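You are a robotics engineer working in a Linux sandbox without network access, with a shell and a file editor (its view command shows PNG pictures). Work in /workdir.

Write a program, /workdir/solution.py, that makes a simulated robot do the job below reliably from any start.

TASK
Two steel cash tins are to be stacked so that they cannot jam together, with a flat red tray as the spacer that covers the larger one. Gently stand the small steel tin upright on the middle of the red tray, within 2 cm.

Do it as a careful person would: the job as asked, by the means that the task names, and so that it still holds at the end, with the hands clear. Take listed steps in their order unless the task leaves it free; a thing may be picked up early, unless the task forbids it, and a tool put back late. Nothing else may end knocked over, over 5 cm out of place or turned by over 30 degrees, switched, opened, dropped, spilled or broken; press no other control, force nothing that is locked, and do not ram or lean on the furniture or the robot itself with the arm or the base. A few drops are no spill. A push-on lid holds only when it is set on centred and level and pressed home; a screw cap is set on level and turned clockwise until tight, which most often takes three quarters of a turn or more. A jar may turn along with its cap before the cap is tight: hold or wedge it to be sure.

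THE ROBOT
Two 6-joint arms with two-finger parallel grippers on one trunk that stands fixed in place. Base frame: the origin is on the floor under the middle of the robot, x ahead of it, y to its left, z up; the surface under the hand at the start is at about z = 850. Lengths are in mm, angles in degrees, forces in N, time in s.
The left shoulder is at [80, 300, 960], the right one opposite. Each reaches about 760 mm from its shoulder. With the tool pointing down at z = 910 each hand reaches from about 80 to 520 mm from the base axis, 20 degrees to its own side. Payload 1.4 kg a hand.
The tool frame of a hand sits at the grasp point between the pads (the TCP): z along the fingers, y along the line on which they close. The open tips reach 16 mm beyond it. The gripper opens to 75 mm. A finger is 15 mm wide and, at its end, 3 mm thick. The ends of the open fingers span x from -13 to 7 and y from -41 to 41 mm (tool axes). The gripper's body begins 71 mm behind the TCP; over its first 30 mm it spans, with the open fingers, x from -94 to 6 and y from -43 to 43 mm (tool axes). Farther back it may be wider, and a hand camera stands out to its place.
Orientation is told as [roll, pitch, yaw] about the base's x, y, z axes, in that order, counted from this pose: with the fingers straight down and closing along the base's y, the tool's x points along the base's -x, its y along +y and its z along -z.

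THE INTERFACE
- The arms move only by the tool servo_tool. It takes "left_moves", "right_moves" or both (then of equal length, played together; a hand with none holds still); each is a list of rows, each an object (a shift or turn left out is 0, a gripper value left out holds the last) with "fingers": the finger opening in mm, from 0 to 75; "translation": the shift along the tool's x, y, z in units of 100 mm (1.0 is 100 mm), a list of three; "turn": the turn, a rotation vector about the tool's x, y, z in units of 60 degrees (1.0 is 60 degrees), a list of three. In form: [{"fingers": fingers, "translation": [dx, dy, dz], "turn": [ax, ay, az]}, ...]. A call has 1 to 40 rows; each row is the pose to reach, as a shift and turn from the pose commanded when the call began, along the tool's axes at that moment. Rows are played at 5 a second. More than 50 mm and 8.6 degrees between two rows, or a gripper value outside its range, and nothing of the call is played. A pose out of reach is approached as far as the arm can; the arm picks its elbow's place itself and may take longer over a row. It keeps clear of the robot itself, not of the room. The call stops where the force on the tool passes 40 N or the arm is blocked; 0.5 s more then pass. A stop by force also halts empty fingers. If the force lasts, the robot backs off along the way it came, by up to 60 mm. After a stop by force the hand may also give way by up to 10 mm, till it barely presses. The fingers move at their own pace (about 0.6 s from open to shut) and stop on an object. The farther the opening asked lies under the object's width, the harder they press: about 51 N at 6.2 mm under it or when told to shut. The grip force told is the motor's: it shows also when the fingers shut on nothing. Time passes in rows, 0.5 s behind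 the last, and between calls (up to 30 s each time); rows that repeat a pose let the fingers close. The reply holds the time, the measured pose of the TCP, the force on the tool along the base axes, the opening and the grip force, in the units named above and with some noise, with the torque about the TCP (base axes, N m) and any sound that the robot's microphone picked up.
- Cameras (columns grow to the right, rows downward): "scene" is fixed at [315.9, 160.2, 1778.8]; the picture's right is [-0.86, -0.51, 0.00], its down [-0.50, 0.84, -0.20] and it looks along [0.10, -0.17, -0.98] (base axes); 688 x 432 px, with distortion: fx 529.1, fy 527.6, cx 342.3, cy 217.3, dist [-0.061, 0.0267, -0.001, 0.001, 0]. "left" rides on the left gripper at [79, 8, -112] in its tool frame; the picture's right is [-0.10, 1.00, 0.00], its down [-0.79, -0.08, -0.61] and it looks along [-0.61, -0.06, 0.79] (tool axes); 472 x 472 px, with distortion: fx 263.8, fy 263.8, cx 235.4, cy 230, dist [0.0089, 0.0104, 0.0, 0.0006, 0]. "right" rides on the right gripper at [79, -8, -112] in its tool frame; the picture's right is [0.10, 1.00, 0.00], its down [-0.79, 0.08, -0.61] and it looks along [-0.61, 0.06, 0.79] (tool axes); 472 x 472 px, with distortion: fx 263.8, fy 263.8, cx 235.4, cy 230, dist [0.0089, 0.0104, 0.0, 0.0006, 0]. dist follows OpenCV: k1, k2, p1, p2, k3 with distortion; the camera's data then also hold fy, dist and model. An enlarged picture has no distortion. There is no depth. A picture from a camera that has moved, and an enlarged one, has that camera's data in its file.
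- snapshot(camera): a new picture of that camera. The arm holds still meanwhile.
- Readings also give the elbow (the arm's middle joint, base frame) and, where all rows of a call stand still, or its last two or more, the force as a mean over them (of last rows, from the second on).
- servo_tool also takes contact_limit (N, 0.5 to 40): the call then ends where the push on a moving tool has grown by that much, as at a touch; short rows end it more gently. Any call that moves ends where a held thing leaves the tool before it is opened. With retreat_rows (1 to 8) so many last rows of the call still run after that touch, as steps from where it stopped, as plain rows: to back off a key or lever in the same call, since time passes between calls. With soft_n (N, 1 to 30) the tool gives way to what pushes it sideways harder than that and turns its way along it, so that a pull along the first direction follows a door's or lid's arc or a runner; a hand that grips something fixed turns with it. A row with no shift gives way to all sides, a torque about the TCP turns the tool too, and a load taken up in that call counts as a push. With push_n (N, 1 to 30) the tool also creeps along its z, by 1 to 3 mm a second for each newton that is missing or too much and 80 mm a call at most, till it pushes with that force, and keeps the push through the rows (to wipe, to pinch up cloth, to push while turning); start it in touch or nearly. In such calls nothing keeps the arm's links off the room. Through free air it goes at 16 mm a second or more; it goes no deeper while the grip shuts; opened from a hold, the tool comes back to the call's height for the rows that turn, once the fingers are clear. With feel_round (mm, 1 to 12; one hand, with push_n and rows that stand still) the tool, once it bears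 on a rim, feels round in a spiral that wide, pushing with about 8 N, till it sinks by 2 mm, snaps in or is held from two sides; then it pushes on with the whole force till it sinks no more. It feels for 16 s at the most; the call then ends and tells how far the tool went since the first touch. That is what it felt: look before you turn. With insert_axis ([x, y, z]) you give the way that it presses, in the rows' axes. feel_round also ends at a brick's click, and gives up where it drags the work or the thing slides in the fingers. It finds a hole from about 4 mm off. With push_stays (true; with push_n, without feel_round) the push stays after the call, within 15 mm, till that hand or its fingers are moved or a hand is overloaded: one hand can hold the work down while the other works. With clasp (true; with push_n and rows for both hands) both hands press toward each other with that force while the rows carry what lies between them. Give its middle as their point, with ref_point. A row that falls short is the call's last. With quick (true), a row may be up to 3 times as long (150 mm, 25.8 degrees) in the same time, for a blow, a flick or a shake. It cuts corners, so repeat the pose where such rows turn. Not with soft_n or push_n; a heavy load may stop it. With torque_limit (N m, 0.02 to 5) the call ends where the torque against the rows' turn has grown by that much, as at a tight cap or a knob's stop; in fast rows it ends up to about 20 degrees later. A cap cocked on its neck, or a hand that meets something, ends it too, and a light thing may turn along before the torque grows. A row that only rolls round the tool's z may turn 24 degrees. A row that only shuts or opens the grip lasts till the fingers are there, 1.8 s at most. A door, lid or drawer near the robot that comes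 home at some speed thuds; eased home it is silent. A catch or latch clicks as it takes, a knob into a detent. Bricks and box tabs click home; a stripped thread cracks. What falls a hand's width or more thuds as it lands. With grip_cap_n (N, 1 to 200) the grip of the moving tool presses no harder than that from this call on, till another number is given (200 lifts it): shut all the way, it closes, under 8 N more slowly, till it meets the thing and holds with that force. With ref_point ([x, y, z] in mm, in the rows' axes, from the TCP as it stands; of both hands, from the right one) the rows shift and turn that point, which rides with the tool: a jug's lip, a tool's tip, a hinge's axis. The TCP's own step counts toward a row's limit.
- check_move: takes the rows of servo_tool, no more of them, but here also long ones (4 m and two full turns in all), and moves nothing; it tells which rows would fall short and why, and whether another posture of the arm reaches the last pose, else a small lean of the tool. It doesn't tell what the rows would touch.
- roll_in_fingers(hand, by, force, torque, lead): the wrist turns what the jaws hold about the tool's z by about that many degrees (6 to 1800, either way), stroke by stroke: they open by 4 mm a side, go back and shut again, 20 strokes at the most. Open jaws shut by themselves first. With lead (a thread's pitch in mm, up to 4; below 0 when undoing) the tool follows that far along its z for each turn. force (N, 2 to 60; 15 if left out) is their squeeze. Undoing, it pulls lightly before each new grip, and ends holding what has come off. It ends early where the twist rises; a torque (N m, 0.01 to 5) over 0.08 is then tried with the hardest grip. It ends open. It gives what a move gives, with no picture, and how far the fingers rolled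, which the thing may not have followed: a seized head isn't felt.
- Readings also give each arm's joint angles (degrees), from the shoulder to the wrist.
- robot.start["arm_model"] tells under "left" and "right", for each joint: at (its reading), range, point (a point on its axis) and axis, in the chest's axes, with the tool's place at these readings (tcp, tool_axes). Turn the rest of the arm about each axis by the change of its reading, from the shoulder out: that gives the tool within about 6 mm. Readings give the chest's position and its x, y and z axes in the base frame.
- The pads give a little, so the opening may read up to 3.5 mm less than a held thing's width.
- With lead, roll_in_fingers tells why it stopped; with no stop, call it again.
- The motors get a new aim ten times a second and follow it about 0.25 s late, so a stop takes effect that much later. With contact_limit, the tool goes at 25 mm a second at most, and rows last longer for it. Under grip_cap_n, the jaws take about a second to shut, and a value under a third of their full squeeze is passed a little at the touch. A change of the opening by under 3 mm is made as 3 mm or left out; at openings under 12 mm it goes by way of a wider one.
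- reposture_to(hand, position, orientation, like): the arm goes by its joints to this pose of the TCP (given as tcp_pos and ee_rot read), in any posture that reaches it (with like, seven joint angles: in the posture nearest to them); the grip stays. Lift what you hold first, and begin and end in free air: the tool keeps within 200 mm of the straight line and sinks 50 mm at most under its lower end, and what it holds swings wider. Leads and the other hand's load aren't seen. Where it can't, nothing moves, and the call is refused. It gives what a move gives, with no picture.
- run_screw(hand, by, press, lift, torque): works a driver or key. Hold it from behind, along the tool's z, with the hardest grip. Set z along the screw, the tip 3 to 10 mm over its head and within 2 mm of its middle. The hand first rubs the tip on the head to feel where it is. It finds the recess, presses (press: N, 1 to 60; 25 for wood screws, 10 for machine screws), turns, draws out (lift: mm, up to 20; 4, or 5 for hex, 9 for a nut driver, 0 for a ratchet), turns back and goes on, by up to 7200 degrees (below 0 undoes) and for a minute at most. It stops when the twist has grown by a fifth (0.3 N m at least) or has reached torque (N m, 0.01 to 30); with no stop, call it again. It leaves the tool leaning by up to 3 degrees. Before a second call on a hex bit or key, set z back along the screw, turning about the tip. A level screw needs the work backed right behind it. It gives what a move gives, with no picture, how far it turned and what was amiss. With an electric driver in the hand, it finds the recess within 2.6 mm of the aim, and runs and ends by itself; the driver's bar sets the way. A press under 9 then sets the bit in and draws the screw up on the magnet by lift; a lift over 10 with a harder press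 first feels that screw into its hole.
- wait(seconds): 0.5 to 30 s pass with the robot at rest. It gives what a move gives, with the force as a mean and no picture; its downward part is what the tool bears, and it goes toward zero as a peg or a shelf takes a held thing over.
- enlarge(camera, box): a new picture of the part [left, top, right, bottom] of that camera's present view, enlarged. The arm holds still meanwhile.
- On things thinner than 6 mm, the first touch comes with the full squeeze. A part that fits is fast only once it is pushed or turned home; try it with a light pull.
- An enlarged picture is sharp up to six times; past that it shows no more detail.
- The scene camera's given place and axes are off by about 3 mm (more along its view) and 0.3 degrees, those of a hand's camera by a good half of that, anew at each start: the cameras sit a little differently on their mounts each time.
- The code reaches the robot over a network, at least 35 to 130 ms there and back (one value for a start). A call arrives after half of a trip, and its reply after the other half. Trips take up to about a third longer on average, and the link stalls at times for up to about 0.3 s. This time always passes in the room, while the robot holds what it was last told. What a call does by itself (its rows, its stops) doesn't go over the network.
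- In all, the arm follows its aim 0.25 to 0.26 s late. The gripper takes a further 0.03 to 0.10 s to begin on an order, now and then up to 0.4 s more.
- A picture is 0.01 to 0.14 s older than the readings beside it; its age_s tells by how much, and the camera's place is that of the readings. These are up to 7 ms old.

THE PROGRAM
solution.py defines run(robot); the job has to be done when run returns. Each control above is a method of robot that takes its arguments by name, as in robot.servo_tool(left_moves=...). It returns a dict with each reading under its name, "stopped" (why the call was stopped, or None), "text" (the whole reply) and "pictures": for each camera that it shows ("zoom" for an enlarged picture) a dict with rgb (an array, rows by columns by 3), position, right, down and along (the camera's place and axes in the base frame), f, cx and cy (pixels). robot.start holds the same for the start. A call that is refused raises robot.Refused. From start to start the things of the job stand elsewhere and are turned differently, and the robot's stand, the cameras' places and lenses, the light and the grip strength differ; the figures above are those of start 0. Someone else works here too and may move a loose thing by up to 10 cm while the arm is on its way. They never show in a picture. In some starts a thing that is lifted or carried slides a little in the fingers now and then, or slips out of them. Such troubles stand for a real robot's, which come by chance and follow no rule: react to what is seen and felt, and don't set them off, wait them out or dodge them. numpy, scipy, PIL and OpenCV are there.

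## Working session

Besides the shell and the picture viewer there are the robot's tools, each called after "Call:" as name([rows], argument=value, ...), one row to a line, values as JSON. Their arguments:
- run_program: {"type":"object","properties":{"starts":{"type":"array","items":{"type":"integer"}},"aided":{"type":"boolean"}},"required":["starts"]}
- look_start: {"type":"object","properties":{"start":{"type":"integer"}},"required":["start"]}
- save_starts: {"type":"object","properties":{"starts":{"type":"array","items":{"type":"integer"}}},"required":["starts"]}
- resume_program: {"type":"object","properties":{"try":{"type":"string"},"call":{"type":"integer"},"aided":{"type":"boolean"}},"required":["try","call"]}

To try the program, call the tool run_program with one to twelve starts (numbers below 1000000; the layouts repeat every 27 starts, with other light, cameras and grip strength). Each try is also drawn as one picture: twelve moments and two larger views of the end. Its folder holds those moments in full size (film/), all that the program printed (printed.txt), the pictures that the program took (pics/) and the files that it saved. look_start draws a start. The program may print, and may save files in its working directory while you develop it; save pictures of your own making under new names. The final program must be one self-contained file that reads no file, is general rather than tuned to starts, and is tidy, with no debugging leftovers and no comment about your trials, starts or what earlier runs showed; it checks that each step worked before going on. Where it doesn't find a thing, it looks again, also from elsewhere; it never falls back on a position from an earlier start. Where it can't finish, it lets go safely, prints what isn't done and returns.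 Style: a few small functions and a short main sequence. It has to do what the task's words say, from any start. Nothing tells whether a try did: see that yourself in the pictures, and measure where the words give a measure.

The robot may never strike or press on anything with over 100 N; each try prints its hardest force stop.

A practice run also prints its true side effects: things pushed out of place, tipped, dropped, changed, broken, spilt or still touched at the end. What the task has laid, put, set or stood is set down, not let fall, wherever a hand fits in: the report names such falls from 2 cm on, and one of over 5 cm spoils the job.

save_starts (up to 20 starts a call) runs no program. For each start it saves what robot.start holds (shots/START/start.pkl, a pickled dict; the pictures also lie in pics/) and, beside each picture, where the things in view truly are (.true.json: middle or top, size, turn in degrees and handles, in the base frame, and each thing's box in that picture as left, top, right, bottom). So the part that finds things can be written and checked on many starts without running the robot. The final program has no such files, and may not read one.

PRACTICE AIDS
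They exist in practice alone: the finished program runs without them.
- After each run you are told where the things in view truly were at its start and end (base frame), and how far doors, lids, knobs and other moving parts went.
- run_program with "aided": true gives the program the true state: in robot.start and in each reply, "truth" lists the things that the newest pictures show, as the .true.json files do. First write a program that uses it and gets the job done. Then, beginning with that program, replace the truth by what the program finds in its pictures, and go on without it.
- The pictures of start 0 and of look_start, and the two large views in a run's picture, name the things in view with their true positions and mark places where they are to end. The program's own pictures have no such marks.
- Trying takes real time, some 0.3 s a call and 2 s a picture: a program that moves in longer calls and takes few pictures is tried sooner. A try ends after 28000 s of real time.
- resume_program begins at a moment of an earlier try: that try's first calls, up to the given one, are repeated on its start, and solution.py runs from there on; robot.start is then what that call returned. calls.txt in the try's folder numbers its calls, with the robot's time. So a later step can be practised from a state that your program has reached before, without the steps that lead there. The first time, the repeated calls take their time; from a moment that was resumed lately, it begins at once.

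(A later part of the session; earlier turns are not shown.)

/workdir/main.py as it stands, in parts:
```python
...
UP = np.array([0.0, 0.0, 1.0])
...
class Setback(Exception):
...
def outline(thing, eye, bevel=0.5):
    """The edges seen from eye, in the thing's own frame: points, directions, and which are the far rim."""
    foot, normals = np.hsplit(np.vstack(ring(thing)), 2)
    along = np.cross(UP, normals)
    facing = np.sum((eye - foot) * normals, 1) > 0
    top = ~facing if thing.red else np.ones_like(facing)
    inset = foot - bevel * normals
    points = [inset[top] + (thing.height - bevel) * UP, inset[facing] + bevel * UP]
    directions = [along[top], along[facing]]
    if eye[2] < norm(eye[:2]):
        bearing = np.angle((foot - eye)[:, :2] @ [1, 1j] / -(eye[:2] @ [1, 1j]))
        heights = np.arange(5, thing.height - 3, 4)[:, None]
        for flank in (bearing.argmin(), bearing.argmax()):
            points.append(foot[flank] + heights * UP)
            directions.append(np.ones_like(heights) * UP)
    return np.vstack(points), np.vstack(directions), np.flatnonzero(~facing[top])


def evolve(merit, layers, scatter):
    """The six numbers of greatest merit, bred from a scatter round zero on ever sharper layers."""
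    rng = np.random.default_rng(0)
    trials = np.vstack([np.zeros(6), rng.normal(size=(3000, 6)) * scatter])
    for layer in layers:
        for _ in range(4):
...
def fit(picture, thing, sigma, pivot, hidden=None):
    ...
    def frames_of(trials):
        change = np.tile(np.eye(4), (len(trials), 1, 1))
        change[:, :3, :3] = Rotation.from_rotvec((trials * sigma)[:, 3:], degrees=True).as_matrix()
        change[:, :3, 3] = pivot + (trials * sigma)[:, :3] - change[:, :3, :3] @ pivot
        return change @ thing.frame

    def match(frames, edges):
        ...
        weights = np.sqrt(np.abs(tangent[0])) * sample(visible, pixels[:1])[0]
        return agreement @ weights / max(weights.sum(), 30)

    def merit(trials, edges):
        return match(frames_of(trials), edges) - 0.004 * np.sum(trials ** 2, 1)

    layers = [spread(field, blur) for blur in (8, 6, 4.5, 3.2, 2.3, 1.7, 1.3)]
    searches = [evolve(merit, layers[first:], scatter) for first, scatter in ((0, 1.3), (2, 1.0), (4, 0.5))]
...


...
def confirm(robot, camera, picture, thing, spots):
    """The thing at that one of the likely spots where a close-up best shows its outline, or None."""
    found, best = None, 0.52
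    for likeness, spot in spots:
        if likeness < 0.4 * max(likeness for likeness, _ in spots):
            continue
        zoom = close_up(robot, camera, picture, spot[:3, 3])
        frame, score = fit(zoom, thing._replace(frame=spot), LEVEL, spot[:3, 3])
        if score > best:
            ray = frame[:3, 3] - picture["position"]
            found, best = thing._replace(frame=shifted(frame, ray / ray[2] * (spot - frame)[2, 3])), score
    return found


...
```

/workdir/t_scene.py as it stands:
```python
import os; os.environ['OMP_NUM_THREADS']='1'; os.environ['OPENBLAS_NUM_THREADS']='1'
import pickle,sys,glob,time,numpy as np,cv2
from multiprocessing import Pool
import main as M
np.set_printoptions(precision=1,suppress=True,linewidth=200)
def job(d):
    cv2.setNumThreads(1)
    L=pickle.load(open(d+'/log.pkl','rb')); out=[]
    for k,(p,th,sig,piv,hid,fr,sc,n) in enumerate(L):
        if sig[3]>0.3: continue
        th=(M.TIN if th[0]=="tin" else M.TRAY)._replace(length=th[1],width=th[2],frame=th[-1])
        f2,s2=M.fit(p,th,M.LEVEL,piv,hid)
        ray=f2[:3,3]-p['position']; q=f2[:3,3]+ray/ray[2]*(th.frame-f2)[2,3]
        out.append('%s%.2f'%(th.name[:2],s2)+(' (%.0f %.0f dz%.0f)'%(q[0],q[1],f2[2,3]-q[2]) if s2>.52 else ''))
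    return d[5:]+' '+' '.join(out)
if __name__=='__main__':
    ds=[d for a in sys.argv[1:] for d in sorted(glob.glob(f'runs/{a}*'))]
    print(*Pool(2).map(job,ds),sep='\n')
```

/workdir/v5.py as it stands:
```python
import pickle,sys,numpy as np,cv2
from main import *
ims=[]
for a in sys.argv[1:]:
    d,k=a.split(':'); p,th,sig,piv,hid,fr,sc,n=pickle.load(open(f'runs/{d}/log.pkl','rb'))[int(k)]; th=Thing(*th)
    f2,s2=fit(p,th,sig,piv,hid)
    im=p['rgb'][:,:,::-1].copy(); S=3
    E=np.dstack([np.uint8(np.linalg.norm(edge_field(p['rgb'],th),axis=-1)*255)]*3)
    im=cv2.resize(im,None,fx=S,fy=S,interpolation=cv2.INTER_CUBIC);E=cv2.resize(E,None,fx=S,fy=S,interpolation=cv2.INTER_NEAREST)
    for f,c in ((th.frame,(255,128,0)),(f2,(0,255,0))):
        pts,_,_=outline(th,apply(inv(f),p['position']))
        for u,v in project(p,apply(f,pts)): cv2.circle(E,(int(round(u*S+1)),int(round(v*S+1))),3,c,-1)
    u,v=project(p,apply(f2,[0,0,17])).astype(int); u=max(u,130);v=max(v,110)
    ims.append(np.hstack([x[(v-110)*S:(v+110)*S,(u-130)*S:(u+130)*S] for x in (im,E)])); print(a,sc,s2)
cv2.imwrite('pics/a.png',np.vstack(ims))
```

View /workdir/pics/a.png

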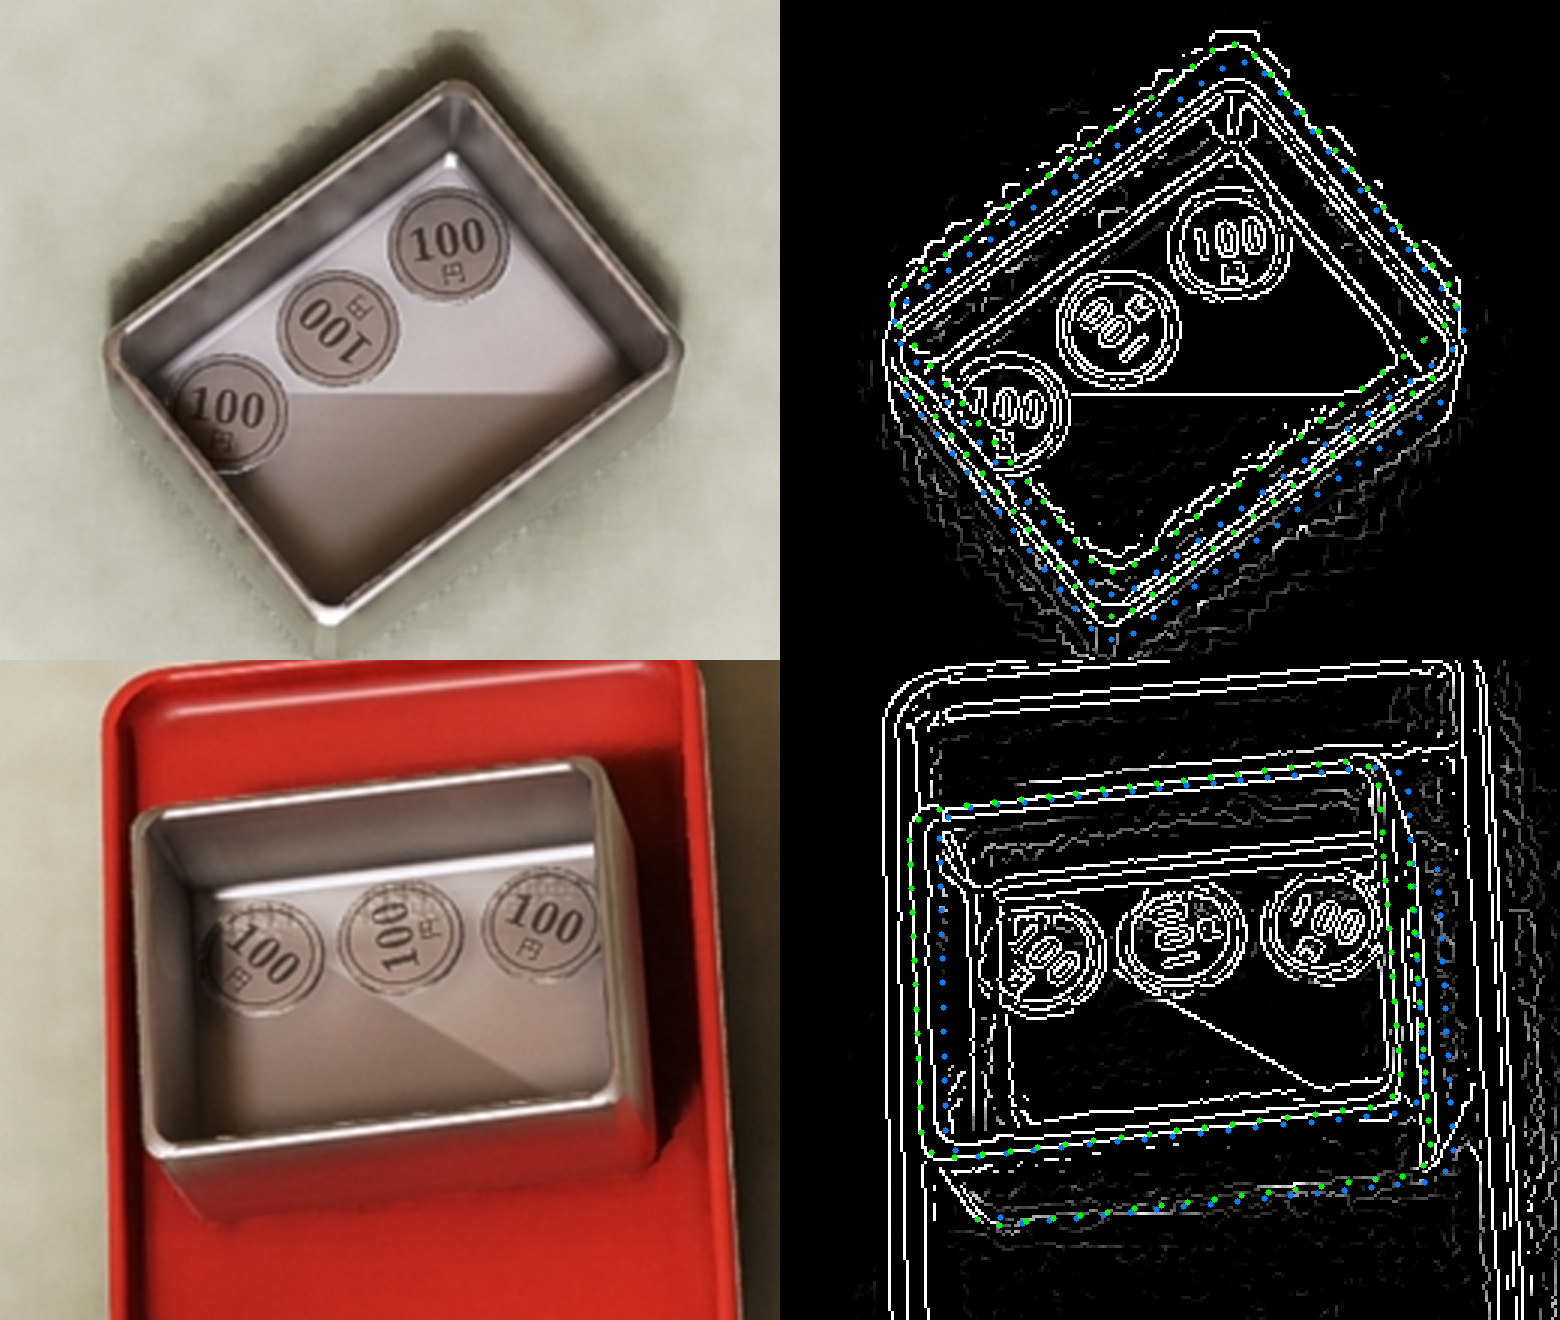

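```bash
cd /workdir; python - <<'E'
s=open('main.py').read()
a=s.index("    inset = foot - bevel * normals"); b=s.index("    return np.vstack(points), np.vstack(directions)")
s=s[:a]+'''    inset = foot - bevel * normals
    points, directions = [inset[top] + (thing.height - bevel) * UP], [along[top]]
    from_above = eye[2] > norm(eye[:2])
    if from_above and not thing.red:
        # The outer walls mirror the ground, so only the inner floor's edge shows.
        points.append((foot - 3 * normals + 2.5 * UP)[~facing])
        directions.append(along[~facing])
    else:
        points.append(inset[facing] + bevel * UP)
        directions.append(along[facing])
    if not from_above:
        bearing = np.angle((foot - eye)[:, :2] @ [1, 1j] / -(eye[:2] @ [1, 1j]))
        heights = np.arange(5, thing.height - 3, 4)[:, None]
        for flank in (bearing.argmin(), bearing.argmax()):
            points.append(foot[flank] + heights * UP)
            directions.append(np.ones_like(heights) * UP)
'''+s[b:]
s=s.replace('''    found = frames_of(max(searches, key=lambda trial: merit(trial, layers[-1])))
    return found[0], match(found, layers[-1])[0]
''','''    best = max(searches, key=lambda trial: merit(trial, layers[-1]))
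    return frames_of(best)[0], merit(best, layers[-1])[0]
''')
open('main.py','w').write(s)
E
python t_scene.py 007 009;python v5.py 009_start1212:1 009_start202:13
```

```text
007_start11 tr0.90 (551 204 dz2) ti0.31 ti0.37 ti0.91 (511 13 dz-1) tr0.93 (551 204 dz2) ti0.85 (557 206 dz2)
007_start14 tr0.82 (497 150 dz7) ti0.35 ti0.22 ti0.92 (456 -41 dz6) tr0.85 (497 150 dz5) ti0.89 (500 151 dz6)
007_start17 tr0.95 (504 154 dz8) ti0.36 ti0.19 ti0.89 (463 -36 dz-0) tr0.97 (504 154 dz5) ti0.88 (508 157 dz4)
007_start18 tr0.83 (504 47 dz15) ti0.36 ti0.33 ti0.86 (465 -145 dz10) tr0.82 (504 47 dz15) ti0.81 (508 51 dz-8)
007_start19 tr0.91 (547 150 dz-3) ti0.26 ti0.27 ti0.81 (506 -39 dz3) tr0.93 (548 150 dz-4) ti0.78 (552 152 dz-4)
007_start2 tr0.83 (549 98 dz5) ti0.32 ti0.32 ti0.87 (509 -92 dz4) tr0.80 (549 98 dz4) ti0.86 (554 98 dz1)
007_start23 tr0.88 (502 54 dz9) ti0.38 ti0.31 ti0.92 (460 -136 dz1) tr0.87 (502 54 dz9) ti0.88 (504 55 dz9)
007_start3 tr0.87 (546 103 dz-1) ti0.34 ti0.27 ti0.86 (506 -86 dz-5) tr0.87 (546 103 dz-1) ti0.86 (544 102 dz-1)
007_start4 tr0.92 (547 99 dz5) ti0.26 ti0.24 ti0.84 (507 -91 dz8) tr0.92 (547 99 dz4) ti0.85 (552 98 dz1)
007_start5 tr0.93 (547 98 dz-5) ti0.20 ti0.32 ti0.78 (506 -91 dz-5) tr0.92 (547 98 dz-5) ti0.83 (549 98 dz-4)
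007_start6 tr0.92 (555 146 dz3) ti0.21 ti0.33 ti0.87 (515 -45 dz0) tr0.77 (555 145 dz3) ti0.77 (558 146 dz-6)
007_start9 tr0.97 (546 54 dz4) ti0.41 ti0.34 ti0.78 (505 -136 dz-0) tr0.97 (546 54 dz4) ti0.82 (550 53 dz4)
009_start101 tr0.87 (500 159 dz4) ti0.91 (460 -31 dz4) tr0.88 (500 159 dz4) ti0.87 (506 159 dz5)
009_start1010 tr0.84 (557 199 dz5) ti0.85 (517 10 dz-5) tr0.89 (557 200 dz6) ti0.86 (562 200 dz4)
009_start1111 tr0.97 (543 95 dz3) ti0.88 (502 -94 dz-3) tr0.96 (543 95 dz3) ti0.83 (544 98 dz-4)
009_start1212 tr0.90 (549 98 dz10) ti0.87 (510 -93 dz2) tr0.90 (549 98 dz10) ti0.82 (555 96 dz-6)
009_start202 tr0.85 (500 198 dz3) ti0.75 (460 8 dz-8) tr0.86 (500 198 dz3) ti0.79 (505 199 dz1)
009_start303 tr0.87 (554 148 dz4) ti0.86 (514 -42 dz6) ti0.37 tr0.88 (554 148 dz2) ti0.84 (558 148 dz2)
009_start404 tr0.96 (504 44 dz3) ti0.91 (464 -145 dz-0) tr0.96 (504 44 dz2) ti0.89 (509 45 dz0)
009_start505 tr0.70 (545 151 dz2) ti0.79 (505 -37 dz-6) tr0.75 (545 151 dz1) ti0.82 (552 154 dz0)
009_start606 tr0.95 (557 151 dz10) ti0.84 (517 -39 dz-6) tr0.96 (558 151 dz9) ti0.85 (564 149 dz-8)
009_start707 tr0.97 (553 98 dz8) ti0.79 (514 -91 dz-3) tr0.98 (553 98 dz7) ti0.92 (558 100 dz4)
009_start808 tr0.88 (502 150 dz-3) ti0.77 (463 -39 dz-10) tr0.90 (502 150 dz-3) ti0.82 (505 150 dz-2)
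009_start909 tr0.95 (499 49 dz0) ti0.92 (459 -140 dz0) ti0.36 ti0.33 tr0.95 (499 49 dz0) ti0.92 (462 -137 dz-0) tr0.95 (499 49 dz0) ti0.84 (501 48 dz1)
009_start1212:1 0.6644357885961742 0.8687461244128373
009_start202:13 0.689720443606611 0.7937220907256541
```

View /workdir/pics/a.png

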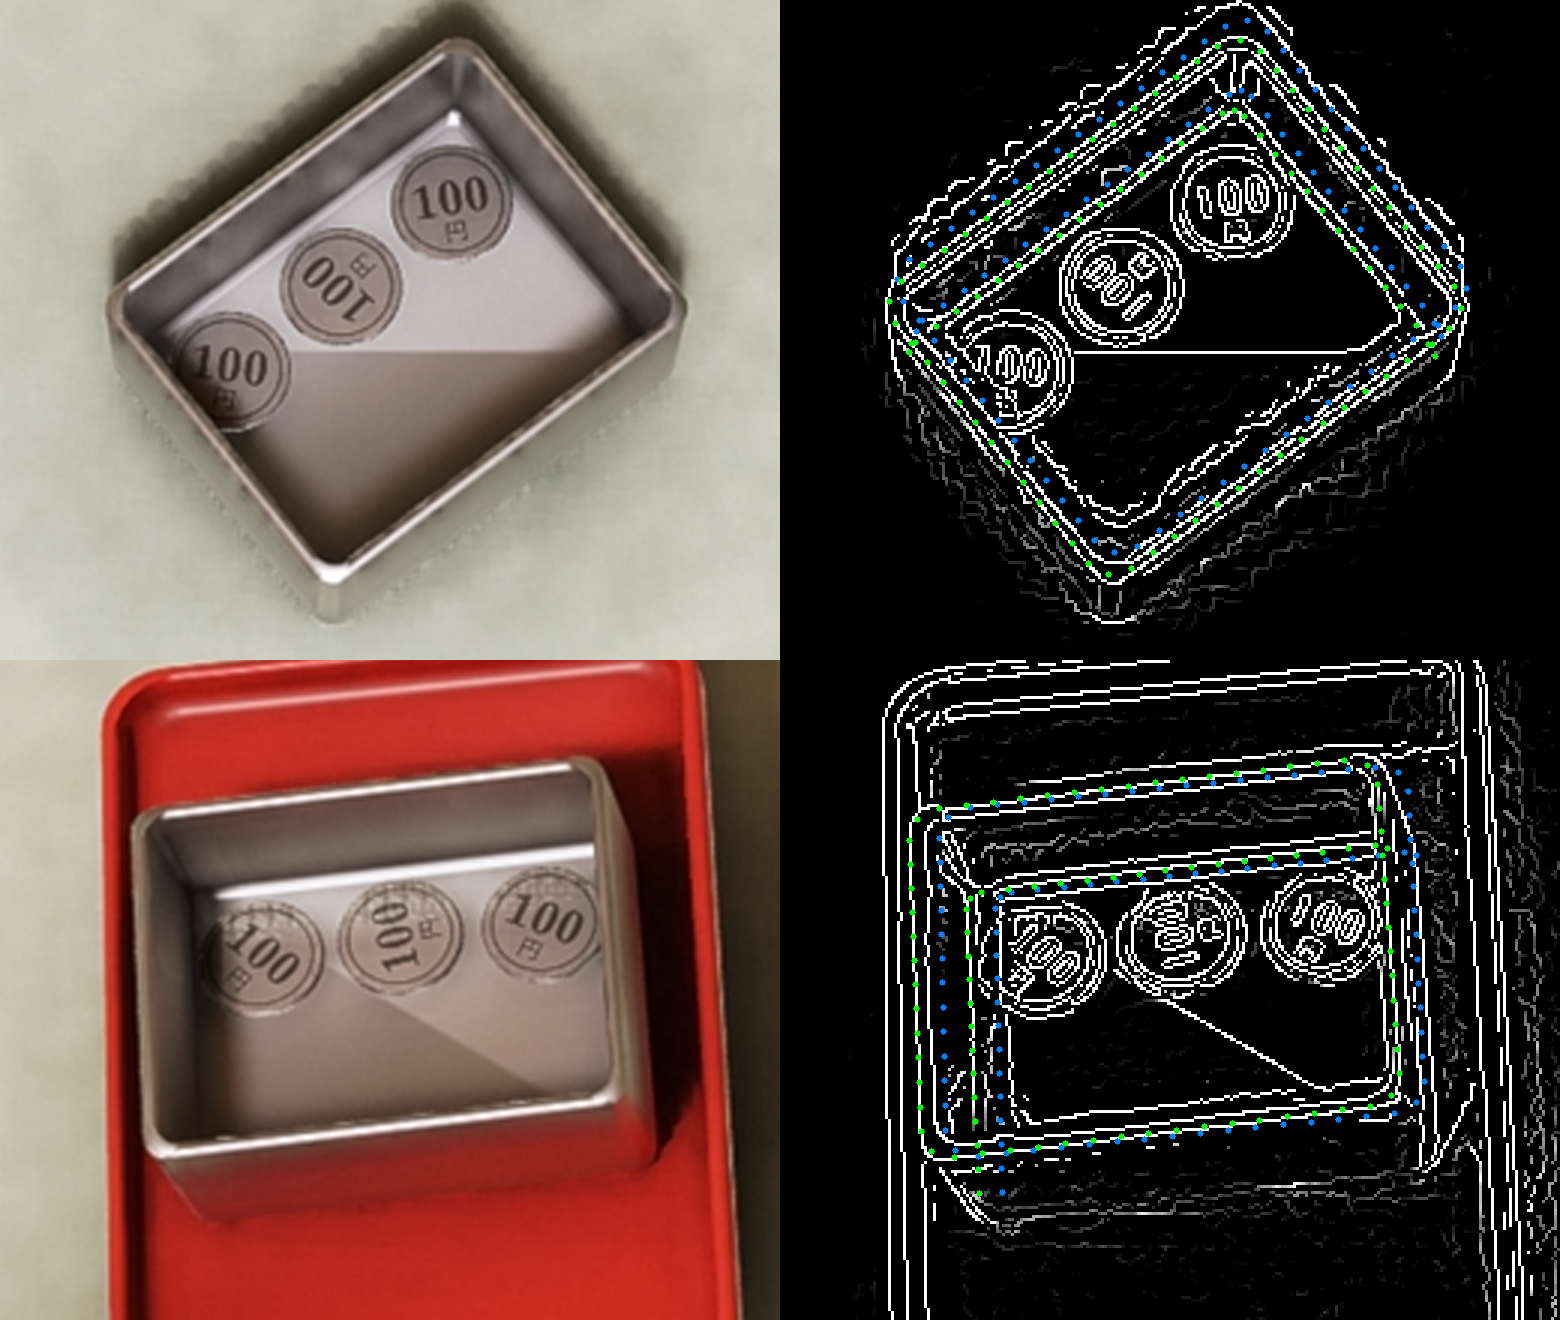

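```bash
cd /workdir; sed -i 's/found, best = None, 0.52/found, best = None, 0.55/' main.py; grep -l Setback runs/00[79]*/log.txt; grep -n "fit\|PRINT\|tcp in" runs/007_start3/log.txt | cut -c1-150; ls runs | sed 's/_start.*//' | uniq -c; cat main.py dev.py > solution.py
```

```text
runs/009_start909/log.txt
4:    fit tray 0.86 [545.6 102.9 883.9] [-0.1  0.  -0. ] moved [ 1.6  2.9 -0.1]
8:    fit tin 0.37 [ 606.4 -206.8  849.9] [0.  0.2 5.7] moved [ 2.4  3.2 -0.1]
11:    fit tin 0.38 [413.9 355.4 850. ] [ -0.1   0.1 -86.4] moved [-2.1 -0.6  0. ]
13:    fit tin 0.83 [506.3 -88.  849.9] [ 0.   0.  -0.4] moved [-11.7  12.   -0.1]
21:    fit tin 0.73 [513.1 -73.1 843.8] [ 6.8  1.1 -1.4] moved [ 6.8 15.  -6.1]
26:    fit tin 0.65 [511.9 -76.9 846.9] [ 7.1  1.7 -0.6] moved [-1.9  1.8  2.1]
33:    fit tin 0.69 [509.8 -82.2 847.5] [ 6.2  1.7 -1.8] moved [-3.3  0.   0.8]
40:    fit tin 0.72 [509.8 -80.3 847.1] [ 6.   1.7 -2.1] moved [ 0.1  1.5 -0.2]
47:    tcp in tin [ 0.1 39.6 33. ]
52:    fit tin 0.75 [503.7 111.7 916.8] [ 6.2  1.4 -0.2] moved [ 0.3 -1.  -1. ]
53:    fit tray 0.87 [547.8 111.1 872.1] [ 5.6  3.5 -2.1] moved [-0.3 -3.5 -7.7]
58:    fit tin 0.72 [552.5 105.8 898.3] [ 4.8  3.  -2.6] moved [ 0.1 -0.3 -0.3]
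59:    fit tray 0.90 [546.7 109.1 875.3] [ 5.9  3.5 -2.4] moved [-2.4  0.1 -0.1]
63:    fit tin 0.69 [550.5 106.1 897.2] [ 5.2  3.3 -2.8] moved [ 0.8 -0.4 -0.2]
64:    fit tray 0.89 [543.9 108.5 875.7] [ 5.8  3.3 -2.3] moved [-2.8 -0.5  0.5]
71:    fit tin 0.70 [543.6 105.6 896.9] [ 5.9  3.4 -2.3] moved [-0.5  0.3  0.4]
72:    fit tray 0.88 [543.8 107.5 876. ] [ 5.9  3.3 -2.4] moved [-0.1 -1.   0.5]
95:    fit tray 0.86 [545.6 102.9 883.8] [-0.1  0.  -0. ] moved [ 1.6  2.9 -0.2]
98:    fit tin 0.63 [543.5 101.  888. ] [ 0.  -0.   0.7] moved [-0.5 -1.   0. ]
99:PRINT Done: the tin stands on the middle of the tray.
      1 003
     12 004
      2 005
      1 006
     12 007
      2 008
     12 009
```

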